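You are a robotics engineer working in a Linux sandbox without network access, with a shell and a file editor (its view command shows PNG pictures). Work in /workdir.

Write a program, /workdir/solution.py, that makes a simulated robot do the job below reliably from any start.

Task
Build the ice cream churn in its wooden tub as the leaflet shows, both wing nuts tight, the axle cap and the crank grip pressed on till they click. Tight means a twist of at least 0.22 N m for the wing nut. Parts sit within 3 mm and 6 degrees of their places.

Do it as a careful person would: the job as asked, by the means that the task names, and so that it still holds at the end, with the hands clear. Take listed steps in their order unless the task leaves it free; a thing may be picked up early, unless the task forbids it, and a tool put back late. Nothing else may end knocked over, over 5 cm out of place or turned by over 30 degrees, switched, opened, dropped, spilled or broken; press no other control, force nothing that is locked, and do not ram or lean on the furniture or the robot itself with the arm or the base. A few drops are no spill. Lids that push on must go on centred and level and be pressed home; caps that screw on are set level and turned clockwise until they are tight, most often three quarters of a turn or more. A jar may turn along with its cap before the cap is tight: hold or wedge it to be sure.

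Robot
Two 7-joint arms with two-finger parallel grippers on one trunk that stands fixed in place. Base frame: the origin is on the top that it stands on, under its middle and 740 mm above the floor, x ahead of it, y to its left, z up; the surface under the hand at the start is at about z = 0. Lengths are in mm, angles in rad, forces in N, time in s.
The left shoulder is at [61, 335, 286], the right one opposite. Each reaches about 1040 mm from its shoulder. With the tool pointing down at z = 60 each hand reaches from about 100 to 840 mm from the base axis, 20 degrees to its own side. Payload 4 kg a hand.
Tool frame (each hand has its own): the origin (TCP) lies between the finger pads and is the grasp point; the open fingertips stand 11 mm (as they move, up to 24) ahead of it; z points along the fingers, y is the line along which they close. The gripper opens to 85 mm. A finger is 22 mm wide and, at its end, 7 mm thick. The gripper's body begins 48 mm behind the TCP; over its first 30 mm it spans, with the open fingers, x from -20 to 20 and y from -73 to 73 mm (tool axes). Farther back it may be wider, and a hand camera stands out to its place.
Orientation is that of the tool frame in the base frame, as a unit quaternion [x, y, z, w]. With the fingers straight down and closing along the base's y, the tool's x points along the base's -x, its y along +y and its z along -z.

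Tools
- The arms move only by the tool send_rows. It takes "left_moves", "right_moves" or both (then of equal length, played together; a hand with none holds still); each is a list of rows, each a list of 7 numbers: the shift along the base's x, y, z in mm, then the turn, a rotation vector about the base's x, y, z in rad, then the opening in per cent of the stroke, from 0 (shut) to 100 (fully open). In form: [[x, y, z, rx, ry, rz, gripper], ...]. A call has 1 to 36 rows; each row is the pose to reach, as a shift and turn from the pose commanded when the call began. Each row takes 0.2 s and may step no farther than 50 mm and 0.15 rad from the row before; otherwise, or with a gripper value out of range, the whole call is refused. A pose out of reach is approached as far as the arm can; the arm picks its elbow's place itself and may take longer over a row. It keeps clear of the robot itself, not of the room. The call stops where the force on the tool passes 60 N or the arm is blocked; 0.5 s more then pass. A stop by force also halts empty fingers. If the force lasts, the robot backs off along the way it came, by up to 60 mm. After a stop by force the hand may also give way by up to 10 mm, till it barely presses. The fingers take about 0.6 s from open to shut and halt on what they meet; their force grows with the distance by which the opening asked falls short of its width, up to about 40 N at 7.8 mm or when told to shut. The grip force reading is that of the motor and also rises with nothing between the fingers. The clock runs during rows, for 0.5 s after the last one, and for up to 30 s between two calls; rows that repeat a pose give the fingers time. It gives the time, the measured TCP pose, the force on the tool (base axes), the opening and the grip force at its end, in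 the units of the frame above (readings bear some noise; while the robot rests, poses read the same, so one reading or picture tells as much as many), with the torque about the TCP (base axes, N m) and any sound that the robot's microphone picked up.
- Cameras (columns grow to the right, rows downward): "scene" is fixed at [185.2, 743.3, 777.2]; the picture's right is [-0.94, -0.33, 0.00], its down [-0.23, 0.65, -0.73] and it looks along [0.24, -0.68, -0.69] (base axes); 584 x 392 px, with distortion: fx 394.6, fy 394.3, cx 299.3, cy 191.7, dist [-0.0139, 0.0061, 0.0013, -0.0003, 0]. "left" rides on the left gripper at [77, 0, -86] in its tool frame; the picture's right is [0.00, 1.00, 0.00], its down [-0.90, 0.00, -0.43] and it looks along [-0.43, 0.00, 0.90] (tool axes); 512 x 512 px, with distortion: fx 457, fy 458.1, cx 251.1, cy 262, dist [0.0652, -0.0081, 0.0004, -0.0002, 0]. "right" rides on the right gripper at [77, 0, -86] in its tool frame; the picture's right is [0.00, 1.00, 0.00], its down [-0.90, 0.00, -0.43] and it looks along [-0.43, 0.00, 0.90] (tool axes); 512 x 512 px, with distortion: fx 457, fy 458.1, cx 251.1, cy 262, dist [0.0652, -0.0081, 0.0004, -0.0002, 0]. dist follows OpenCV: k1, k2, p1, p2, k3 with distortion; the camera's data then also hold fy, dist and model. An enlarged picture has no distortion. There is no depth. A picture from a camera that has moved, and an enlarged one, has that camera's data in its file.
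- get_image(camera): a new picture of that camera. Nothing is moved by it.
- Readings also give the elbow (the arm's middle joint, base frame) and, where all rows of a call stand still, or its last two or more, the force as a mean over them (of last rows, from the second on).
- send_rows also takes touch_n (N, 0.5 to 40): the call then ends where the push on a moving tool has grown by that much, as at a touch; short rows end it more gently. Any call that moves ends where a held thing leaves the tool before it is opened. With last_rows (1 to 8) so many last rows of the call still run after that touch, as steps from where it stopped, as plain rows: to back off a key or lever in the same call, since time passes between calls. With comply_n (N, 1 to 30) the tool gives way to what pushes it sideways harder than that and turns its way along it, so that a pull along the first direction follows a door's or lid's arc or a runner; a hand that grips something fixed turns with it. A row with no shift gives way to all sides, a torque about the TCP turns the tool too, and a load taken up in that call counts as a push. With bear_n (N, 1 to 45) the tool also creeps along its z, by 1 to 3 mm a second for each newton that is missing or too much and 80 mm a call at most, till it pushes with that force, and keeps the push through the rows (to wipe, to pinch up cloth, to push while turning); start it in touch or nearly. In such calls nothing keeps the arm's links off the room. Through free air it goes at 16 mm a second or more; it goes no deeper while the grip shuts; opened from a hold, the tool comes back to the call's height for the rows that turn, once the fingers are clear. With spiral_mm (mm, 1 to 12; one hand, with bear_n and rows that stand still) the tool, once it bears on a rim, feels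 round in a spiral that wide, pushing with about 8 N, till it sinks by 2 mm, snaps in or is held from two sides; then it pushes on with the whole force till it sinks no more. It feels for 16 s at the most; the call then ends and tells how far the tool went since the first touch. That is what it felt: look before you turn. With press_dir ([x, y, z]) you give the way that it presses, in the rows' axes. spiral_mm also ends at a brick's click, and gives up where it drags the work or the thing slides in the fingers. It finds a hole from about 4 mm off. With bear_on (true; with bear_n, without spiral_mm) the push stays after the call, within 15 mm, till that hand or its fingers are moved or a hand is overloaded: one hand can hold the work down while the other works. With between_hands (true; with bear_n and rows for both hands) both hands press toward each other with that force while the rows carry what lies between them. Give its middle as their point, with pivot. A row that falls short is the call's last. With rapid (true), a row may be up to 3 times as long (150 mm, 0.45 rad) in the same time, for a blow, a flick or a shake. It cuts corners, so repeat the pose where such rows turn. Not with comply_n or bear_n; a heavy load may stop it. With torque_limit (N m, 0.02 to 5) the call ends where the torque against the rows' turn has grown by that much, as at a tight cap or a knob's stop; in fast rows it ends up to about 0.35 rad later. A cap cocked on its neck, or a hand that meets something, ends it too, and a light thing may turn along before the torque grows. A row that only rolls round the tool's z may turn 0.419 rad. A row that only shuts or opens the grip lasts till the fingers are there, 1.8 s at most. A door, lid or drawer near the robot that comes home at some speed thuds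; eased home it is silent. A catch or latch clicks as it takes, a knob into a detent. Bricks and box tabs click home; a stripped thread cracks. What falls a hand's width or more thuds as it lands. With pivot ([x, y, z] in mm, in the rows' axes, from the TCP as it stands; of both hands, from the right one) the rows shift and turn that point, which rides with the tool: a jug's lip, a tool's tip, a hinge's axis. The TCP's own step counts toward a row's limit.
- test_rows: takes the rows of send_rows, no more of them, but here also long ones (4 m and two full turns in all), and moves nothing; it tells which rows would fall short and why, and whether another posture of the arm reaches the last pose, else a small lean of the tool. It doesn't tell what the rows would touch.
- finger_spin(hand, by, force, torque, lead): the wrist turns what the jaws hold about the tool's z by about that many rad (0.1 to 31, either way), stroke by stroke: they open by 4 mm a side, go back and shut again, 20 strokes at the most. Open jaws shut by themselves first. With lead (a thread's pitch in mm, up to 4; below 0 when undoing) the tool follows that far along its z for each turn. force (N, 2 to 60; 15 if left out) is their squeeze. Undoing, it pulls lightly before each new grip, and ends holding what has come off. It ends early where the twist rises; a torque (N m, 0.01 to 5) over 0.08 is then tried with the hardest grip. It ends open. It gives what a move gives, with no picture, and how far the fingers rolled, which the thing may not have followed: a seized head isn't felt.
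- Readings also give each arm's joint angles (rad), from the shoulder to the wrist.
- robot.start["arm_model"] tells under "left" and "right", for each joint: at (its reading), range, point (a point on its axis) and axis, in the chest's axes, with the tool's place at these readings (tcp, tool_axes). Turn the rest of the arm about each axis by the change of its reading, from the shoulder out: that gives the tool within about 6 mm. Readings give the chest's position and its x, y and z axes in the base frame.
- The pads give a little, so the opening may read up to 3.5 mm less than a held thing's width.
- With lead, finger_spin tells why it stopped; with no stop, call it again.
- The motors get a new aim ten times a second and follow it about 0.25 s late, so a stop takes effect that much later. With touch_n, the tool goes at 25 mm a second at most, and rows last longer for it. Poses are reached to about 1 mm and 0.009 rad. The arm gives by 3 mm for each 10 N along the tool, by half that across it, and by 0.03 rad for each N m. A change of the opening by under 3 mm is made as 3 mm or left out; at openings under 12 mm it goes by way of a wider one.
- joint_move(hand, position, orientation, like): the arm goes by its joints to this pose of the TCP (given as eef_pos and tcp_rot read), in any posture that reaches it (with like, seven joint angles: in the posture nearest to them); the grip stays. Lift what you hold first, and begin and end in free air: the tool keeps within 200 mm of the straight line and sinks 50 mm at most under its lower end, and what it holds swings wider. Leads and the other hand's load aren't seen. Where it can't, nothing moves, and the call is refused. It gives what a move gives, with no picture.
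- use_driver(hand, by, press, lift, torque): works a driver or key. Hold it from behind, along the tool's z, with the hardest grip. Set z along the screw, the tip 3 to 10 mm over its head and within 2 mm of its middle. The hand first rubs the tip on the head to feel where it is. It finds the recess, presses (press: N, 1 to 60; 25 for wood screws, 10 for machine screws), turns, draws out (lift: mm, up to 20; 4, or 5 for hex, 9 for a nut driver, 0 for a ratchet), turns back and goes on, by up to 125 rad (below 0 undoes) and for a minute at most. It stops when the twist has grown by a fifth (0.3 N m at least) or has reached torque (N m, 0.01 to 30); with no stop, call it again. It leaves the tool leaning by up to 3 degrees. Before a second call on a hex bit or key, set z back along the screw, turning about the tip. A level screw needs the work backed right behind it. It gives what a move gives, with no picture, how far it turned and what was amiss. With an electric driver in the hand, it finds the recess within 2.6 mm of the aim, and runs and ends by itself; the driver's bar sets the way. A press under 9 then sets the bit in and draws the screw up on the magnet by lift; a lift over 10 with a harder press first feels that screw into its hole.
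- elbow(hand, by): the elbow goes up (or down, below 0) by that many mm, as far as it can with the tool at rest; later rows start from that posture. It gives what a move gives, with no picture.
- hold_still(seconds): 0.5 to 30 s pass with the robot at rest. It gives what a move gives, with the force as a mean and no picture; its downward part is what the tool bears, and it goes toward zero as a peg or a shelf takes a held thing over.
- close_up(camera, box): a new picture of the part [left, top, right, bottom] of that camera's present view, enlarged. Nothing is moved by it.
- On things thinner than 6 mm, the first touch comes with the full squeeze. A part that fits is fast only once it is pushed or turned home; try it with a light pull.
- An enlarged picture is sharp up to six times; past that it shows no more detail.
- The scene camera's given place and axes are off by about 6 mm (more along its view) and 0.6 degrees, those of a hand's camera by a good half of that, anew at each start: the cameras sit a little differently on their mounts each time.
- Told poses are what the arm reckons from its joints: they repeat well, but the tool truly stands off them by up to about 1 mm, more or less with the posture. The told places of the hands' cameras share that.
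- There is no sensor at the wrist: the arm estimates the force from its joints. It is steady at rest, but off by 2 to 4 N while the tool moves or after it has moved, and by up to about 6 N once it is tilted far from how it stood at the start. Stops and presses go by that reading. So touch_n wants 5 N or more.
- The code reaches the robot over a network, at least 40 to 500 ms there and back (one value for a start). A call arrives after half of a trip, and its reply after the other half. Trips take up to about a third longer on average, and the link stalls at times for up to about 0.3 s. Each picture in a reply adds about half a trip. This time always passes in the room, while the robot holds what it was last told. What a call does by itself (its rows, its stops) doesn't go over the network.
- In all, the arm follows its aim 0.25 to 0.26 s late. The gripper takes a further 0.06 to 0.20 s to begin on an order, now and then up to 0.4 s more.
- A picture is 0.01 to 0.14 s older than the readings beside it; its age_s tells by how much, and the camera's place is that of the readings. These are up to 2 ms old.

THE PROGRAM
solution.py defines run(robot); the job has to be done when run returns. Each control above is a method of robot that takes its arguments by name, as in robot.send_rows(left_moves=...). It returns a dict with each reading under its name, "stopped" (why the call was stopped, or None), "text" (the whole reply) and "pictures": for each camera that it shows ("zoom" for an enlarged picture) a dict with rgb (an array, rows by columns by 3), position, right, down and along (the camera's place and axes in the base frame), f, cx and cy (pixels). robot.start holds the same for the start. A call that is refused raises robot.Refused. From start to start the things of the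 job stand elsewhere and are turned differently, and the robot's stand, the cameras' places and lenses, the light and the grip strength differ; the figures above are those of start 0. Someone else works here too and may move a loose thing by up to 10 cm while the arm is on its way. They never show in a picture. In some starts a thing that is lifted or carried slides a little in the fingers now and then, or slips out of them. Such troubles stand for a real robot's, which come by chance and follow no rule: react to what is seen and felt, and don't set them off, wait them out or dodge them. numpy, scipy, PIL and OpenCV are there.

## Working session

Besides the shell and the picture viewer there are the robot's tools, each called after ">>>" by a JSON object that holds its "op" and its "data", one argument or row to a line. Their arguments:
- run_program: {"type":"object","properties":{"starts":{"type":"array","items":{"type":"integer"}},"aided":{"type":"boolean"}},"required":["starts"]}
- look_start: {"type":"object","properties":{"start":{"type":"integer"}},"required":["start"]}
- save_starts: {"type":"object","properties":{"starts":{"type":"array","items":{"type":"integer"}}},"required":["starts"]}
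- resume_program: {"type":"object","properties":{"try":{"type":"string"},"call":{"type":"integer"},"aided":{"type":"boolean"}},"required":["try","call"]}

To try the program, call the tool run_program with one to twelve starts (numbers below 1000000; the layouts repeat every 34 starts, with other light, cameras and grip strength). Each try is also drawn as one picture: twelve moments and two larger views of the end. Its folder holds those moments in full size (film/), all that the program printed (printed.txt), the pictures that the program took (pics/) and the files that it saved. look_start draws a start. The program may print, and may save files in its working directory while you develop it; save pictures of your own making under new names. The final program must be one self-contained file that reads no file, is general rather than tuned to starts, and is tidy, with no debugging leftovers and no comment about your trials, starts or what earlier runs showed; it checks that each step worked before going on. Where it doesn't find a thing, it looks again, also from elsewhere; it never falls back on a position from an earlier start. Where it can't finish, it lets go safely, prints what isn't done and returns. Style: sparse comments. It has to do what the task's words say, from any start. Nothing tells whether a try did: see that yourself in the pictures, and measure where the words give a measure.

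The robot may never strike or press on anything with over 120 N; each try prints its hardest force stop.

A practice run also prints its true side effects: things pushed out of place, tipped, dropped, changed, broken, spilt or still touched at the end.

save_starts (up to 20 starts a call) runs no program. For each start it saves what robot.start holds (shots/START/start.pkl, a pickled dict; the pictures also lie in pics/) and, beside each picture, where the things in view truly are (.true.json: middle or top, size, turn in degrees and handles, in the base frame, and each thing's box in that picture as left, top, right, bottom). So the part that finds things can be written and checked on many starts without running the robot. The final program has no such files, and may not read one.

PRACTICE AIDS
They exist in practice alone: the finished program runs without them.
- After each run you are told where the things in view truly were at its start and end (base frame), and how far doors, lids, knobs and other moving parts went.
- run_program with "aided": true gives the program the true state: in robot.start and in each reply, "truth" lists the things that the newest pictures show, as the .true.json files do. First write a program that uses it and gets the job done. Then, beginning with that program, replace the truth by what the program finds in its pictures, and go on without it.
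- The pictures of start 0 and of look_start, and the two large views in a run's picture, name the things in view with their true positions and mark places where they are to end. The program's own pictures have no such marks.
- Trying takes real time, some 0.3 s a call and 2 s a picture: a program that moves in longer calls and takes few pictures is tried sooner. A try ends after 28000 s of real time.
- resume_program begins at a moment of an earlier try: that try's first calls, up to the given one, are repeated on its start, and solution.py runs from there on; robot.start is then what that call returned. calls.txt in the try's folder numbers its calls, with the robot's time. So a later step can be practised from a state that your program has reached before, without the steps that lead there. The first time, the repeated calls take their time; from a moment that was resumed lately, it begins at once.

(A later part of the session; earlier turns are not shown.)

```bash
cd /workdir; ls; ls dev; wc -l dev/p[0-9]*.py; cat dev/build.sh; cat dev/p1_base.py dev/p2_shape.py
```

```text
__pycache__
dev
dev_ctx3
old
pics
runs
shots
solution.py
start0
build.sh
c1.py
c2.py
c3.py
d_aid.py
d_data.py
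d_fit.py
d_log.py
d_rec.py
d_sift.py
d_state.py
e1.py
e2.py
e3.py
e4.py
e5.py
e6.py
ed.py
fake.py
layout.py
m.py
mount0.pkl
mount0b.pkl
p1_base.py
p2_shape.py
p3_parts.py
p4_view.py
p5_arm.py
p6_rig.py
p7_plan.py
p8_scout.py
p9_job.py
pr.sh
ref_mounts.pkl
resume.py
s1.py
sc.py
stats.py
t.py
t2.py
t3.py
t4.py
u.py
x0.py
x1.py
  143 dev/p1_base.py
  145 dev/p2_shape.py
  196 dev/p3_parts.py
  288 dev/p4_view.py
   55 dev/p5_arm.py
  299 dev/p6_rig.py
  163 dev/p7_plan.py
  148 dev/p8_scout.py
  531 dev/p9_job.py
 1968 total
#!/bin/bash
# usage: dev/build.sh [extra files appended]
cd /workdir; cat dev/p[0-9]*.py "$@" > solution.py; python3 -m py_compile solution.py && wc -l solution.py
"""Builds the ice cream churn in its tub, in the order of the leaflet.

Lengths are in mm and angles in rad; poses are 4 x 4 matrices.
"""
import collections
import contextlib
import copy
import functools
import itertools

import cv2
import numpy as np
from scipy.ndimage import median_filter
from scipy.spatial import Delaunay, cKDTree
from scipy.spatial.distance import cdist
from scipy.spatial.transform import Rotation

PI = np.pi
X, Y, Z = np.eye(3)
HANDS = ("left", "right")


class Trouble(Exception):
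    """A step did not work out."""


class Refused(Trouble):
    """The robot would not make a move."""


class Unclear(Trouble):
    """A picture does not show how a part sits in the fingers."""


class Lost(Trouble):
    """A part has to be found again."""


class Missed(Lost):
    """A part is not where it seemed to be."""


# ---------------------------------------------------------------- geometry

def unit(v):
    v = np.asarray(v, float)
    return v / np.maximum(np.linalg.norm(v, axis=-1, keepdims=True), 1e-12)


def norm(v):
    return float(np.linalg.norm(v))


def wrap(angle, period=2 * PI):
    return (angle + period / 2) % period - period / 2


def pose(at=(0, 0, 0), rot=None):
    T = np.eye(4)
    T[:3, 3] = at
    if rot is not None:
        T[:3, :3] = rot
    return T


def shift(x=0.0, y=0.0, z=0.0):
    return pose((x, y, z))


def turn(vector):
    return pose(rot=cv2.Rodrigues(np.asarray(vector, float))[0])


def flat(x, y, yaw, z=0.0):
    return shift(x, y, z) @ turn(Z * yaw)


def about(point, vector):
    return pose(point) @ turn(vector) @ pose(-np.asarray(point))


def nudge(step):
    return pose(step[:3]) @ turn(step[3:])


def inv(T):
    return pose(-T[:3, :3].T @ T[:3, 3], T[:3, :3].T)


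def apply(T, points):
    return np.asarray(points, float) @ T[:3, :3].T + T[:3, 3]


def rotvec(T):
    return Rotation.from_matrix(T[:3, :3]).as_rotvec()


def heading(v):
    return float(np.arctan2(v[1], v[0]))


def yaw_of(T):
    return heading(T[:3, 0])


def lean_of(T):
    return angle_between(T[:3, 2], Z)


def way(angle):
    return np.array([np.cos(angle), np.sin(angle), 0.0])


def angle_between(a, b):
    return float(np.arctan2(norm(np.cross(a, b)), np.dot(a, b)))


def swing(a, b):
    """The shortest turn that takes direction a to b, as a rotation vector."""
    return unit(np.cross(a, b)) * angle_between(a, b)


def circle(r, at=(0, 0), first=0.0, last=2 * PI):
    a = np.linspace(first, last, 49)
    return np.c_[at[0] + r * np.cos(a), at[1] + r * np.sin(a)]


def rectangle(width, depth, at=(0, 0)):
    return np.array([[1, -1], [1, 1], [-1, 1], [-1, -1]]) * (width / 2, depth / 2) + at


def spaced(path, step):
    """Evenly spaced points along a polyline, and its direction at each."""
    legs = np.diff(path, axis=0)
    ends = np.cumsum(np.linalg.norm(legs, axis=1))
    count = max(16, int(ends[-1] / step / 4) * 4)
    along = (np.arange(count) + 0.5) * ends[-1] / count
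    k = np.searchsorted(ends, along)
    return path[k + 1] - unit(legs[k]) * (ends[k] - along)[:, None], unit(legs[k])


def raised(points, z):
    return np.c_[points, np.full(len(points), z)]

# ---------------------------------------------------------------- shapes

class Raster:
    """A plane figure, slightly shrunk, for quick inside tests."""

    def __init__(self, outline, holes=(), cell=0.25):
        self.low, self.cell = outline.min(0) - 1.0, cell
        size = ((outline.max(0) + 1.0 - self.low) / cell).astype(int) + 1
        mask = np.zeros(size[::-1], np.uint8)
        for ring, value in [(outline, 1)] + [(h, 0) for h in holes]:
            cv2.fillPoly(mask, [np.round((ring - self.low) / cell).astype(np.int32)], value)
        self.mask = cv2.erode(mask, np.ones((3, 3), np.uint8)) > 0

    def holds(self, u, v):
        i = np.clip((u - self.low[0]) / self.cell + 0.5, 0, self.mask.shape[1] - 1).astype(int)
        j = np.clip((v - self.low[1]) / self.cell + 0.5, 0, self.mask.shape[0] - 1).astype(int)
        return self.mask[j, i]


class Shape:
    """The solids of a part and the edges that a camera can see of it.

    An edge sample is a row: a point, the tangent there, and for a rounded edge the way
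    out of the material, as such an edge shows only on the far side.
    """

    def __init__(self, step):
        self.step = step
        self.edges = np.zeros((0, 9))
        self.walls = np.zeros((0, 6))
        self.solids = []
        self.skin = np.zeros((0, 3))

    def outline(self, ring, z, frame=np.eye(4), rounded=False):
        """Adds an anticlockwise outline at height z."""
        p, t = spaced(np.r_[ring, ring[:1]], self.step)
        t = raised(t, 0) @ frame[:3, :3].T
        self.edges = np.r_[self.edges, np.c_[apply(frame, raised(p, z)), t, np.cross(t, frame[:3, 2]) * rounded]]
        return self

    def line(self, a, b):
        a, b = np.array(a, float), np.array(b, float)
        count = max(2, int(norm(b - a) / self.step))
        p = a + np.outer((np.arange(count) + 0.5) / count, b - a)
        self.edges = np.r_[self.edges, np.c_[p, np.tile(unit(b - a), (count, 1)), 0 * p]]
        return self

    def prism(self, ring, z0, z1, holes=(), faces="tb", frame=np.eye(4)):
        """Adds an upright prism, with the edges of its top, bottom or vertical corners."""
        raster, back = Raster(ring, holes), inv(frame)

        def solid(p):
            q = apply(back, p)
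            return raster.holds(q[..., 0], q[..., 1]) & (q[..., 2] > z0 + 0.3) & (q[..., 2] < z1 - 0.3)

        self.solids.append(solid)
        rim = np.r_[ring, spaced(np.r_[ring, ring[:1]], 1.5 * self.step)[0]]
        skin = [raised(rim, z) for z in np.linspace(z0, z1, int((z1 - z0) / self.step / 1.5) + 2)]
        grid = np.mgrid[tuple(map(slice, ring.min(0), ring.max(0), [2 * self.step] * 2))].reshape(2, -1).T
        skin.append(raised(grid[raster.holds(*grid.T)], z1))
        self.skin = np.r_[self.skin, apply(frame, np.concatenate(skin))]
        for face, z in (("b", z0), ("t", z1)):
            if face in faces:
                for edge in (ring, *holes):
                    self.outline(edge, z, frame)
        if "v" in faces:
            for p in ring:
                self.line(apply(frame, [*p, z0]), apply(frame, [*p, z1]))
        return self

    def lathe(self, profile, rings=(), at=(0, 0), walls=None):
        """Adds a turned solid; its (r, z) profile runs up the outside and down the inside."""
        profile = np.array(profile, float)
        raster = Raster(np.where(profile * (1, 0) + (0, 1) > 0, profile, -1.0))
        self.solids.append(lambda p: raster.holds(np.hypot(p[..., 0] - at[0], p[..., 1] - at[1]), p[..., 2]))
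        for r, z in np.r_[profile, spaced(profile, 1.5 * self.step)[0]]:
            self.skin = np.r_[self.skin, raised(spaced(circle(r + 0.01, at), 1.5 * self.step)[0], z)]
        for r, z in profile[list(rings)]:
            self.outline(circle(r, at), z)
        for k, (a, b) in enumerate(zip(profile, profile[1:])):
            if b[1] - a[1] > 1.5 and a[0] > 0 and (walls is None or k in walls):
                count = max(1, round(norm(b - a) / self.step))
                for s in (np.arange(count) + 0.5) / count:
                    self.walls = np.r_[self.walls, [[*at, *(a + s * (b - a)), *unit(b - a)]]]
        return self

    def box(self):
        return np.array([self.skin.min(0), self.skin.max(0)])

    def tree(self):
        return cKDTree(self.skin)

    def sparse(self):
        """A few points that are spread over the whole surface."""
        picked, apart = [], np.full(len(self.skin), np.inf)
        while apart.max() > 5 and len(picked) < 150:
            picked.append(self.skin[apart.argmax()])
            apart = np.minimum(apart, np.linalg.norm(self.skin - picked[-1], axis=1))
        return np.array(picked)

    def grounded(self, T):
        """The same pose, raised or lowered till the shape touches the table."""
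        return shift(z=-apply(T, self.skin)[:, 2].min()) @ T

    def near(self, point, radius):
        """The same solids, with only the edges round a point."""
        piece = copy.copy(self)
        piece.edges = self.edges[np.linalg.norm(self.edges[:, :3] - point, axis=1) < radius]
        x, y, r, z = self.walls.T[:4]
        piece.walls = self.walls[np.hypot(np.hypot(x - point[0], y - point[1]) + r, z - point[2]) < radius]
        return piece

    def samples(self, eye):
        """All edge samples, with the contours of turned solids as seen from the eye."""
        x, y, r, z, dr, dz = self.walls.T
        dx, dy = eye[0] - x, eye[1] - y
        cos = (r + dr / dz * (eye[2] - z)) / np.maximum(np.hypot(dx, dy), 1e-6)
        rows = [self.edges[((eye - self.edges[:, :3]) * self.edges[:, 6:]).sum(1) <= 0, :6]]
        for side in (1, -1):
            a = np.arctan2(dy, dx) + side * np.arccos(np.clip(cos, -1, 1))
            c, s = np.cos(a), np.sin(a)
            contour = np.c_[x + r * c, y + r * s, z, dr * c, dr * s, dz]
            rows.append(contour[abs(cos) < 0.9])
        return np.concatenate(rows)

    def hides(self, points, eye):
        """Which points have this shape between them and the eye."""
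        low, high = self.box
        ray = unit(eye - points) + 1e-9
        a, b = (low - points) / ray, (high - points) / ray
        near, far = np.maximum(np.minimum(a, b).max(1), 0.8), np.maximum(a, b).min(1)
        hit = np.flatnonzero(near < far)
        hidden = np.zeros(len(points), bool)
        if len(hit):
            count = int(np.clip((far - near)[hit].max() / 0.8, 2, 120))
            s = near[hit, None] + (far - near)[hit, None] * np.linspace(0, 1, count) ** 1.5
            p = points[hit, None] + ray[hit, None] * s[..., None]
            for solid in self.solids:
                hidden[hit] |= solid(p).any(1)
        return hidden
```

```bash
cd /workdir; cat dev/p3_parts.py dev/p4_view.py
```

```text
def cogs(teeth, root, tip, phase=0.0):
    tooth = np.array([(root, -2.0), (tip - 2.7, -2.0), (tip, -0.8), (tip, 0.8), (tip - 2.7, 2.0), (root, 2.0)])
    return np.concatenate([tooth @ turn(Z * 2 * PI * (k + phase) / teeth)[:2, :2].T for k in range(teeth)])


def rounded(width, depth, r):
    middles = rectangle(width - 2 * r, depth - 2 * r)
    return np.concatenate([circle(r, m, (k - 1) * PI / 2, k * PI / 2)[::12] for k, m in enumerate(middles)])


def make_block():
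    s = Shape(2.5).prism(rounded(48, 22, 2.5), 0, 124, faces="b").outline(rounded(47.4, 21.4, 2.5), 123.3, rounded=True)
    for p in rectangle(46.8, 20.8):
        s.line((*p, 3), (*p, 122))
    return s.lathe([(0, 125), (7, 125), (7, 130.3), (6.3, 131), (0, 131)], rings=(2,))


def make_can():
    return Shape(3.0).lathe([(0, 0), (46, 0), (46, 128), (44.6, 128), (44.6, 2), (0, 2)], rings=(1, 2, 3))


def make_paddle():
    s = Shape(2.0).prism(rectangle(7, 7), 161, 171, faces="tv")
    s.lathe([(0, 10), (5, 10), (5, 161), (0, 161)], rings=(2,))
    s.prism(rectangle(80, 6), 0, 7, faces="t").prism(rectangle(5, 80), 0, 6, faces="t")
    for side in (1, -1):
        s.prism(rectangle(5, 5, (37.5 * side, 0)), 7, 104, faces="tv")
        for z in (30, 62, 94):
            s.prism(rectangle(30, 8, (20 * side, 0)), z - 4, z + 4, faces="")
    return s


def make_cover():
    profile = [(41, 0), (44, 0), (44, 6), (49, 6), (49, 9), (14, 9), (14, 21), (6.1, 21), (6.1, 6), (41, 6)]
    return Shape(2.0).lathe(profile, rings=(3, 4, 5, 6, 7), walls=(5,))


def make_bridge():
    half = np.r_[circle(20, (48, 0), 0.927, PI - 0.927)[::8], circle(22, (0, 0), 0.814, PI - 0.814)[::6]]
    back = (half * (1, -1))[::-1]
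    ring = np.r_[circle(16, (112, 0), -PI / 2, PI / 2)[::2], half, circle(16, (-112, 0), PI / 2, 1.5 * PI)[::2], back]
    s = Shape(2.5).prism(ring, 0, 10, [circle(4.6, (112, 0)), circle(4.6, (-112, 0)), circle(8.3)])
    s.lathe([(0, 10), (11, 10), (11, 18), (0, 18)], rings=(2,), at=(48, 0))
    return s.lathe([(0, 18), (5, 18), (5, 50), (4, 51), (0, 51)], rings=(2, 3), at=(48, 0))


def make_nut():
    s = Shape(1.0).lathe([(4.2, 0), (8, 0), (8, 10.8), (4.2, 10.8)], rings=(0, 1, 2, 3))
    wing = np.array([(7, 2), (17, 8), (19, 18), (13, 18), (7, 10)], float)
    for side in (0, PI):
        s.prism(wing, -2, 2, faces="tbv", frame=turn(Z * side) @ turn(X * PI / 2))
    return s


def make_bush():
    return Shape(1.0).lathe([(5.4, 0), (7.8, 0), (7.8, 10), (12.5, 10), (12.5, 18), (5.4, 18)], rings=(0, 1, 3, 4, 5))


def make_small_gear():
    return Shape(1.2).prism(cogs(12, 14.2, 20.5), 0, 10, [rectangle(7.8, 7.8)])


def make_large_gear():
    s = Shape(1.5).prism(cogs(20, 26.2, 32.5, 0.5), 0, 10, [circle(5.6)])
    s.lathe([(5.6, 10), (15, 10), (15, 14), (5.6, 14)], rings=(2,))
    return s.prism(rectangle(18, 18), 14, 22, [circle(5.6)], "tv")


def make_crank():
    ring = np.r_[circle(10, (62, 0), -1.44, 1.44)[::2], circle(18, (0, 0), 1.44, 2 * PI - 1.44)[::2]]
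    s = Shape(1.5).prism(ring, 0, 8, [rectangle(19.1, 19.1)])
    return s.lathe([(0, 8), (4, 8), (4, 29), (3, 30), (0, 30)], rings=(3,), at=(62, 0))


def make_cap():
    s = Shape(1.0).lathe([(5, 0), (11, 0), (11, 12), (9, 15), (0, 16), (0, 12), (5, 12)], rings=(1,), walls=(1,))
    return s.outline(circle(10.8), 13, rounded=True)


def make_grip():
    profile = [(4.3, 0), (10.5, 0), (9.5, 10), (13.5, 29), (13.2, 32), (9, 39), (0, 40), (0, 22), (4.3, 22)]
    return Shape(1.2).lathe(profile, rings=(0, 1, 5))


def make_tub():
    s = Shape(2.5)
    s.lathe([(0, 0), (90, 0), (94, 114), (84.2, 114), (82, 12), (0, 12)], rings=(2, 3), walls=())
    s.lathe([(51.3, 12), (51.3, 22.9), (48, 22.9), (47, 20.7), (47, 12)], rings=(1, 3), walls=())
    for side in (1, -1):
        at = (0, 65.8 * side)
        s.prism(rectangle(56.7, 29.3, at), 12, 75.2, [rectangle(50.2, 23.9, at)], "t")
        at = (112 * side, 0)
        s.prism(rectangle(32, 26, (108 * side, 0)), 108, 120, faces="")
        s.lathe([(0, 120), (9, 120), (9, 159.2), (8, 160), (0, 160)], rings=(2,), at=at)
        s.lathe([(0, 160), (4, 160), (4, 178.5), (3, 180.2), (0, 180.2)], rings=(3,), at=at, walls=(1,))
    return s


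def make_leaflet():
    board = shift(0, -97, 11) @ turn(X * PI / 3)
    s = Shape(8.0).prism(rectangle(420, 297, (0, 148.5)), -6, 0, faces="t", frame=board)
    return s.prism(rectangle(420, 193), 0, 4, faces="")


def make_finger():
    profile = np.array([(0, 0), (0, -70), (28, -70), (26, -45), (12, -20), (8, 0)], float)
    return Shape(4.0).prism(profile, -12, 12, faces="", frame=pose(rot=np.c_[Y, Z, X]))


def make_pads():
    """The edges of the wide open finger pads, in the tool's frame."""
    s = Shape(1.5)
    for side in (1, -1):
        s.line((-11.5, 43.15 * side, -25.5), (-11.5, 43.15 * side, 6.5)).line((-8, 42.35 * side, 9.85), (8, 42.35 * side, 9.85))
        s.line((11, 44.35 * side, -25.5), (11, 44.35 * side, 6.5)).line((11.6, 44.6 * side, -26.95), (11.6, 49.6 * side, -26.95))
    return s


class Kind:
    """A sort of part.

    period: the turn that maps it onto itself, 0 if it is round; guise: a turn that nearly does.
    clarity: how well its edges show in a close picture.
    blob: the width and the height of its patch in a picture from above.
    tones: its colour against the table, each with how far it may stray.
    holds: pinches that can build it in; spare: pinches that can only move it about.
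    falls: its directions that can point down when it rests other than upright.
    """

    def __init__(self, name, shape, period, clarity, blob, tones, holds=(), spare=(), falls=(), guise=None):
        self.name, self.shape, self.period, self.clarity, self.blob = name, shape, period, clarity, blob
        self.tones = {"red": (0.01, 0.06), "blue": (-0.02, 0.07), **tones}
        self.holds, self.spare = list(holds), list(spare)
        self.rests = [np.eye(4)] + [shape.grounded(turn(swing(down + 1e-6 * X, -Z))) for down in falls]
        self.turns = [turn(Z * a) for a in np.arange(0, 6.28, period or PI / 12)]
        self.guises = [turn(Z * a) for a in np.arange(guise, period - 0.01, guise)] if guise else []


# The middle of a pinch, the heading of its closing line, the width there, and how far the fingertips go past it.
Pinch = collections.namedtuple("Pinch", "middle heading width depth")


def all_round(middle, width, depth, count=8):
    return [Pinch(middle, k * PI / count, width, depth) for k in range(count)]


RED = dict(red=(0.85, 0.25), blue=(-0.05, 0.15))
STEEL = dict(busy=(1, 0.4))
TUB = Kind("tub", make_tub(), PI, 0.75, (170, 70), dict(bright=(-0.6, 0.5), red=(0.19, 0.08), blue=(-0.23, 0.1)))
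LEAFLET = Kind("leaflet", make_leaflet(), 2 * PI, 0.85, (300, 130), {})
BLOCK = Kind("freezer block", make_block(), PI, 0.75, (45, 85), dict(red=(-0.5, 0.2), blue=(0.3, 0.13)),
             holds=[Pinch((0, 0, 116), PI / 2, 22, 9), Pinch((0, 0, 116), 0, 48, 9)],
             spare=[Pinch((0, 0, 85), PI / 2, 22, 9), Pinch((0, 0, 85), 0, 48, 9)], falls=[Y, X])
CAN = Kind("cream can", make_can(), 0, 0.58, (90, 110), dict(bright=(-0.8, 0.45)),
           holds=[Pinch((44.6, 0, 116), 0, 4, 12)], falls=[X])
PADDLE = Kind("paddle", make_paddle(), PI, 0.5, (70, 60), STEEL, holds=all_round((0, 0, 148), 10, 13, 4),
              spare=all_round((0, 0, 125), 10, 9), guise=PI / 2,
              falls=[(0.39, 0.9, 0.2), (0.39, -0.9, 0.2), (0.7, 0.7, 0), (0.7, -0.7, 0)])
COVER = Kind("cover", make_cover(), 0, 0.6, (95, 9), dict(bright=(0.03, 0.25), red=(-0.1, 0.04), blue=(0.03, 0.04)),
             holds=[Pinch((0, 0, 16), 0, 28, 5.2)], spare=[Pinch((0, 0, 24), 0, 28, 8.5)], falls=[Z])
BRIDGE = Kind("bridge", make_bridge(), 2 * PI, 0.82, (130, 10), RED, holds=[Pinch((0, 0, 5), PI / 2, 34, 3.0)],
              spare=all_round((48, 0, 38), 10, 12), falls=[(0.04, 0.94, 0.35), (0.04, -0.94, 0.35)], guise=PI)
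NUT = Kind("wing nut", make_nut(), PI, 0.5, (22, 9), STEEL, holds=[Pinch((0, 0, 6), PI / 2 - 0.3, 16, 3.5)],
           spare=[Pinch((0, 0, 6), PI / 2 + 0.3, 16, 3.5), Pinch((0, 0, 15), 0, 38, 9)], falls=[(0, 0.77, 0.64), Y, Z])
BUSH = Kind("bush", make_bush(), 0, 0.75, (25, 15), dict(red=(0.22, 0.12), blue=(-0.7, 0.3)),
            holds=[Pinch((0, 0, 14), 0, 25, 2.5)], falls=[Z, (0.9, 0, -0.43)])
SMALL_GEAR = Kind("small gear", make_small_gear(), PI / 2, 0.55, (38, 9), dict(red=(0.21, 0.1), blue=(-0.9, 0.3)),
                  holds=[Pinch((0, 0, 5), k * PI / 12, 40, 3.3) for k in (1, 3, 5)], guise=PI / 6)
LARGE_GEAR = Kind("large gear", make_large_gear(), PI / 2, 0.55, (60, 11),
                  dict(bright=(0.35, 0.4), blue=(-0.08, 0.12), busy=(1, 0.5)), holds=[Pinch((0, 0, 18), 0, 18, 2.8)],
                  spare=all_round((0, 0, 5), 64, 3.3, 5), falls=[Z, (0.46, 0, 0.89)], guise=PI / 10)
CRANK = Kind("crank", make_crank(), 2 * PI, 0.82, (55, 8), RED, holds=[Pinch((0, 0, 4), PI / 2, 36, 2.4)],
             spare=all_round((62, 0, 21), 8, 9), falls=[(0.12, 0.95, 0.28), (0.12, -0.95, 0.28), (-0.27, 0, 0.96)])
CAP = Kind("axle cap", make_cap(), 0, 0.7, (22, 12), dict(bright=(-0.95, 0.3)),
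           holds=[Pinch((0, 0, 9), 0, 22, 5)], falls=[Z, X])
GRIP = Kind("crank grip", make_grip(), 0, 0.7, (30, 14), dict(red=(0.19, 0.07), blue=(-0.33, 0.09)),
            holds=[Pinch((0, 0, 29), 0, 27, 9)], falls=[(0.99, 0, -0.1)])
FINGER, PADS = make_finger(), make_pads()


class Thing:
    """One part: its pose where that is known, its seat in the tub once it is built in, and where it was seen in error."""

    def __init__(self, kind):
        self.kind, self.shape, self.name = kind, kind.shape, kind.name
        self.T = self.seat = None
        self.mirages = []

    @property
    def middle(self):
        return apply(self.T, self.shape.sparse.mean(0))

    def surroundings(self, margin):
        points = apply(self.T, self.shape.sparse)
        return np.concatenate([points + margin * way(a) for a in np.arange(4) * PI / 2])

# ---------------------------------------------------------------- pictures

class Camera:
    """What a pinhole camera at pose T can see past the things that block it."""

    def __init__(self, T, f, centre, size, blockers):
        self.T, self.f, self.centre, self.size, self.blockers = T, f, np.array(centre), np.array(size), blockers

    @property
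    def eye(self):
        return self.T[:3, 3]

    def depth(self, points):
        return (points - self.eye) @ self.T[:3, 2]

    def project(self, points):
        q = (points - self.eye) @ self.T[:3, :3]
        return self.centre + self.f * q[..., :2] / np.maximum(q[..., 2:], 1.0)

    def inside(self, uv, margin=6):
        return ((uv > margin) & (uv < self.size - 1 - margin)).all(-1)

    def on_plane(self, uv, z):
        uv = np.asarray(uv, float)
        ray = np.concatenate([(uv - self.centre) / self.f, np.ones_like(uv[..., :1])], -1) @ self.T[:3, :3].T
        return self.eye + ray * ((z - self.eye[2]) / np.minimum(ray[..., 2:], -0.02))

    def scale(self, point):
        """Pixels per mm at a point."""
        return self.f / max(self.depth(point), 1.0)

    def sees(self, points, others=()):
        seen = self.inside(self.project(points))
        for shape, T in [*self.blockers, *others]:
            back = inv(T)
            seen[seen] = ~shape.hides(apply(back, points[seen]), apply(back, self.eye))
        return seen

    def edges_of(self, shape, T, others=(), most=1000):
        """The edge samples of a shape at pose T that should be in sight."""
        rows = shape.samples(apply(inv(T), self.eye))
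        rows = rows[::len(rows) // most + 1]
        p = apply(T, rows[:, :3])
        across = np.linalg.norm(np.cross(rows[:, 3:6] @ T[:3, :3].T, unit(p - self.eye)), axis=1)
        return rows[self.sees(p, [(shape, T), *others]) & (across > 0.3)]

    def trace(self, rows, T):
        """Pixels of edge samples, and the normals of the edges there."""
        p = apply(T, rows[:, :3])
        uv = self.project(p)
        t = unit(self.project(p + 0.1 * rows[:, 3:6] @ T[:3, :3].T) - uv)
        return uv, np.c_[t[:, 1], -t[:, 0]]


class View(Camera):
    """A picture without distortion, and the camera that took it."""

    def __init__(self, picture, T, blockers):
        self.rgb = picture["rgb"]
        super().__init__(T, picture["f"], (picture["cx"], picture["cy"]), self.rgb.shape[1::-1], blockers)
        if "dist" in picture:
            lens, plain = (np.array([[self.f, 0, self.centre[0]], [0, fy, self.centre[1]], [0, 0, 1]])
                           for fy in (picture["fy"], self.f))
            dist = np.array(picture["dist"], float)
            maps = cv2.initUndistortRectifyMap(lens, dist, None, plain, self.rgb.shape[1::-1], cv2.CV_32FC1)
            self.rgb = cv2.remap(self.rgb, *maps, cv2.INTER_CUBIC, borderMode=cv2.BORDER_REPLICATE)
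        self.log = cv2.GaussianBlur(np.log(self.rgb.astype(np.float32) + 20), (0, 0), 0.8)
        gx, gy = (cv2.Sobel(self.log, cv2.CV_32F, *d, scale=1 / 8) for d in ((1, 0), (0, 1)))
        a, b, c = (gx * gx).sum(2), (gy * gy).sum(2), (gx * gy).sum(2)
        self.energy = a + b
        self.faint = float(np.clip(3 * np.sqrt(np.percentile(self.energy, 35)), 0.012, 0.04))
        self.fields = {0: np.dstack([a - b, 2 * c]) / (self.energy + self.faint ** 2)[..., None]}

    def tones(self):
        """How much brighter, redder, bluer and busier than the bare table each pixel is."""
        r, g, b = self.log.transpose(2, 0, 1)
        tones = np.dstack([(r + g + b) / 3, r - g, b - g])
        small = cv2.resize(tones, (48, 48), interpolation=cv2.INTER_AREA)
        usual = np.median(small[:36].reshape(-1, 3), 0)
        table = np.clip(median_filter(small, (17, 17, 1)), usual - (0.35, 0.06, 0.06), usual + (0.35, 0.06, 0.06))
        bright, red, blue = np.float32(tones - cv2.resize(cv2.blur(table, (5, 5)), r.shape[::-1])).transpose(2, 0, 1)
        busy = cv2.GaussianBlur(self.energy / (self.energy + 0.04 ** 2), (0, 0), 1.5)
        return dict(bright=np.clip(bright, -0.95, 0.35), red=red, blue=blue, busy=busy)

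    def pick(self, image, uv):
        uv = uv.astype(np.float32)
        return cv2.remap(image, uv[..., 0], uv[..., 1], cv2.INTER_LINEAR, borderMode=cv2.BORDER_REPLICATE)

    def find_edges(self, uv, normal, reach):
        """Offset to the clearest edge near each pixel along its normal, and that edge's strength."""
        s = np.arange(-np.ceil(reach) - 2, np.ceil(reach) + 2.1, 0.5)
        line = uv[:, None] + normal[:, None] * s[:, None]
        side = np.c_[-normal[:, 1], normal[:, 0]][:, None]
        colour = sum(self.pick(self.log, line + k * side) for k in (-1.5, 0, 1.5)) / 3
        slope = np.linalg.norm(colour[:, 4:] - colour[:, :-4], axis=2) / 2
        s = s[3:-3]
        before, here, after = slope[:, :-2], slope[:, 1:-1], slope[:, 2:]
        merit = np.sqrt(here) * np.exp(-0.5 * (s / (0.7 * reach)) ** 2) * ((here >= before) & (here > after))
        k = merit.argmax(1)
        i = np.arange(len(k))
        bend = np.minimum(before[i, k] - 2 * here[i, k] + after[i, k], -1e-9)
        offset = s[k] + np.clip(0.25 * (before[i, k] - after[i, k]) / bend, -0.5, 0.5)
        return offset, here[i, k] * (merit[i, k] > 0)

    def measure(self, rows, T, reach):
        """For each edge sample: its place, the shift that moves it across its edge, its miss and its weight."""
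        p = apply(T, rows[:, :3])
        uv, normal = self.trace(rows, T)
        scale = self.scale(p.mean(0))
        offset, strength = self.find_edges(uv, normal, max(reach * scale, 1.5))
        slope = np.stack([((self.project(p + 0.01 * e) - uv) * normal).sum(1) / 0.01 for e in np.eye(3)], 1)
        weight = strength ** 2 / (strength ** 2 + self.faint ** 2) * self.inside(uv)
        return p, slope / scale, offset / scale, weight

    def field(self, blur):
        """Edge direction at each pixel (as the doubled angle), faint edges counting less."""
        blur = max(0.5, round(2 * blur) / 2)
        if blur not in self.fields:
            self.fields[blur] = cv2.GaussianBlur(self.fields[0], (0, 0), blur)
        return self.fields[blur]

    def agreement(self, uv, normal, blur):
        """How well the picture has an edge at each of these pixels with these normals, from -1 to 1."""
        return (self.pick(self.field(blur), uv) * doubled(normal)).sum(2)

    def score(self, shape, T, others=(), slack=0.15, strict=False):
        """How well a shape's edges show; if strict, its worst side or direction counts for half."""
        rows = self.edges_of(shape, T, others)
        if len(rows) < 12:
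            return 0.0
        uv, normal = self.trace(rows, T)
        agrees = self.agreement(uv[None], normal, slack * self.scale(T[:3, 3]))[0]
        if not strict:
            return float(agrees.mean())
        ways, slant = circle(1)[:48:6].T, doubled(normal)
        rarity = 1 / ((np.maximum(slant @ slant.T, 0) ** 2).mean(1) + 0.05)
        groups = np.c_[((uv - uv.mean(0)) @ ways > 0) * rarity[:, None], np.maximum(slant @ ways, 0) + 0.02]
        return float(agrees.mean() + (agrees @ groups / (groups.sum(0) + 1e-9)).min()) / 2


def doubled(normal):
    return np.c_[normal[:, 0] ** 2 - normal[:, 1] ** 2, 2 * normal[:, 0] * normal[:, 1]]


def twist_columns(frame, points, slope):
    """How the misses change with a small shift and turn in the given frame."""
    local = slope @ frame[:3, :3]
    return np.c_[local, np.cross(apply(inv(frame), points), local)]


def robust_step(A, miss, weight, sigma, state, reach):
    """A least-squares step that ignores outliers and is drawn toward a zero state."""
    step, prior = np.zeros(len(sigma)), 1 / np.maximum(sigma, 1e-7) ** 2
    for width in (2, 1, 0.5, 0.35):
        w = weight / (1 + ((miss - A @ step) / (width * reach)) ** 2) ** 2
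        step = np.linalg.solve(A.T @ (A * w[:, None]) + np.diag(prior), A.T @ (w * miss) - prior * state)
    return step


def refine(views, shape, T, sigma, reach=3.0, others=(), frame=None):
    """Fits a pose to the edges in some pictures; sigma tells how free it is in the frame's six ways."""
    frame = pose(T[:3, 3]) if frame is None else frame
    state, fitted, edges = np.zeros(6), T, None
    for k, span in enumerate(np.geomspace(reach, max(0.6, 1.2 / views[0].scale(T[:3, 3])), 6)):
        edges = edges if k % 3 else [view.edges_of(shape, fitted, others) for view in views]
        found = [view.measure(rows, fitted, span) for view, rows in zip(views, edges) if len(rows) >= 12]
        if not found:
            return T
        p, slope, miss, weight = map(np.concatenate, zip(*found))
        weight *= EDGE_TRUST * len(found) / len(p)
        state += robust_step(twist_columns(frame, p, slope), miss, weight, np.array(sigma, float), state, span)
        fitted = frame @ nudge(state) @ inv(frame) @ T
    return fitted


def pad_offset(views, tools):
    """Roughly how far a camera sits from its told place, going by the open fingers in its pictures."""
    offsets, scores = np.mgrid[-11:12, -11:12, -15:16:3].reshape(3, -1).T, 0
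    for view, tool in zip(views, tools):
        uv = view.project(apply(tool, PADS.edges[:, :3]) - (offsets @ view.T[:3, :3].T)[:, None])
        scores += view.agreement(uv, view.trace(PADS.edges, tool)[1], 2.0).mean(1)
    return offsets[scores.argmax()]


def calibrate(views, tools, T, others):
    """The error of a camera's mount, and the tub's pose, from several pictures of the tub and the open fingers."""
    count, told, frame = len(views), [view.T for view in views], pose(T[:3, 3])
    sigma = np.r_[ON_TABLE, [5] * 3, [0.007] * 3, [0.1] * 3 * count]
    state = np.r_[np.zeros(6), pad_offset(views, tools), np.zeros(3 + 3 * count)]
    views[1].T = told[1] @ nudge(state[6:12])
    T = search(views[1], TUB.shape, turn(Z * (yaw_of(T) - 0.1)), 0.2, T[:3, 3], 18, others)[1]
    for span in (9, 7, 5, 4, 3, 2, 1.5, 1, 0.8, 0.8):
        tub, blocks = frame @ nudge(state[:6]) @ inv(frame) @ T, []
        for k, (view, tool) in enumerate(zip(views, tools)):
            view.T = pose(state[12:].reshape(-1, 3)[k]) @ told[k] @ nudge(state[6:12])
            for rows, at, afar in ((view.edges_of(TUB.shape, tub, others), tub, 1), (PADS.edges, tool, 0)):
                p, slope, miss, weight = view.measure(rows, at, span if afar else min(span / 2, 1.2))
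                jitter = np.kron(np.eye(count)[k], -slope)
                columns = np.c_[afar * twist_columns(frame, p, slope), -twist_columns(view.T, p, slope), afar * jitter]
                blocks.append((columns, miss, weight * 10 * EDGE_TRUST / len(p)))
        state += robust_step(*map(np.concatenate, zip(*blocks)), sigma, state, span)
    return nudge(state[6:12]), frame @ nudge(state[:6]) @ inv(frame) @ T


def best_shift(view, shape, T, radius, step, others=()):
    """Slides a pose over the table to where the picture's edges agree best with it."""
    rows = view.edges_of(shape, T, others, most=170)
    if len(rows) < 15:
        return -1.0, T
    span = np.arange(-radius, radius + step / 2, step)
    shifts = raised([p for p in itertools.product(span, span) if norm(p) < radius + step / 2], 0)
    uv = view.project(apply(T, rows[:, :3]) + shifts[:, None])
    scores = view.agreement(uv, view.trace(rows, T)[1], 0.5 * step * view.scale(T[:3, 3])).mean(1)
    return scores.max() * len(rows) / (len(rows) + 10), pose(shifts[scores.argmax()]) @ T


def search(view, shape, rest, period, centre, radius, others=()):
    """The best fit of a shape that rests near a point, turned any way about the upright."""
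    middle = apply(rest, shape.sparse.mean(0)) * (1, 1, 0)
    extent = np.linalg.norm((apply(rest, shape.sparse) - middle)[:, :2], axis=1).max()
    finest = max(0.8, 1.3 / view.scale(centre))
    step = max(radius / 5, finest)
    yaws = np.linspace(0, period, int(period * extent / step / 2) + 1, endpoint=False)
    poses = [flat(*centre[:2], yaw) @ pose(-middle) @ rest for yaw in yaws]
    found = [best_shift(view, shape, T, radius, step) for T in poses]
    while step > 1.5 * finest:
        radius, step = step, max(step / 2.5, finest)
        yaws = np.array([0, -2, 2][:3 if period else 1]) * step / extent
        poses = [T for _, T in sorted(found, key=lambda f: -f[0])[:4]]
        poses = [about(apply(T, shape.sparse.mean(0)), Z * yaw) @ T for T in poses for yaw in yaws]
        found = [best_shift(view, shape, T, radius, step) for T in poses]
    poses = [T for _, T in sorted(found, key=lambda f: -f[0])[:2]]
    poses = [refine([view], shape, T, (20, 20, 0, 0, 0, bool(period)), 2 * step, others) for T in poses]
    return max(((view.score(shape, T, others), T) for T in poses), key=lambda f: f[0])


def pinpoint(view, shape, T, point, yaws, others):
    """The score and pose of a small feature that lies within a few mm of where it is expected."""
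    poses = [about(point, Z * yaw) @ T for yaw in yaws]
    T = max((best_shift(view, shape, T, 4.0, 0.3, others) for T in poses), key=lambda found: found[0])[1]
    T = refine([view], shape, T, (1, 1, 0, 0, 0, 0.05 * (len(yaws) > 1)), 0.6, others, pose(point))
    return view.score(shape, T, others), T


def patches(view, kind, free, most, height):
    """Places at this height where the picture has a patch of this kind's colour and size."""
    like = np.exp(-0.5 * sum(((view.tones[name] - tone) / spread) ** 2 for name, (tone, spread) in kind.tones.items())) * free
    width = kind.blob[0]
    sigma = 0.3 * width * view.scale(view.on_plane(np.array(like.shape) / 2, height))
    shrink = max(1, int(sigma / 2.5))
    like = cv2.resize(like, None, fx=1 / shrink, fy=1 / shrink, interpolation=cv2.INTER_AREA)
    inner, outer = (cv2.GaussianBlur(like, (0, 0), k * sigma / shrink) for k in (1, 2.2))
    if width < 35:
        r = int(3 * sigma / shrink) + 1
        outer = (outer + cv2.dilate(inner, cv2.circle(np.zeros((2 * r + 1,) * 2, np.uint8), (r, r), r, 1))) / 2
    response = inner - outer
    j, i = np.nonzero((response == cv2.dilate(response, np.ones((7, 7)))) & (response > 0.03))
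    order = np.argsort(-response[j, i])[:most]
    return view.on_plane((np.c_[i, j][order] + 0.5) * shrink - 0.5, height)


def uncovered(view, scenery, balls):
    """The pixels that show neither the fingers nor any of these things and balls."""
    free = np.ones(view.rgb.shape[:2], np.uint8)
    for ball in balls[view.depth(balls[:, :3]) > 2 * balls[:, 3]]:
        u, v = view.project(ball[:3])
        cv2.circle(free, (int(u), int(v)), int(0.85 * ball[3] * view.scale(ball[:3])), 0, -1)
    for shape, T in [*view.blockers, *scenery]:
        points = apply(T, shape.sparse)
        if view.depth(points).min() > 5:
            hull = cv2.convexHull(np.clip(view.project(points), -5000, 5000).astype(np.int32))
            cv2.fillConvexPoly(free, hull, 0)
    return cv2.erode(free, np.ones((5, 5), np.uint8))


def locate(view, kind, rest, centre, radius, others=(), strict=False):
    """The score and pose of a part that rests near a point."""
    upright = abs(rest[2, 2]) > 0.99
    T = search(view, kind.shape, rest, kind.period if upright else 2 * PI, centre, radius, others)[1]
    guises = [refine([view], kind.shape, T @ guise, ON_TABLE, 2.0, others) for guise in kind.guises if upright]
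    score, T = max(((view.score(kind.shape, T, others, strict=strict), T) for T in [T, *guises]), key=lambda f: f[0])
    return score * min(1.0, 1.25 * view.sees(apply(T, kind.shape.sparse), others).mean()), T


EDGE_TRUST = 300.0
ON_TABLE = (20, 20, 0, 0, 0, 1)
```

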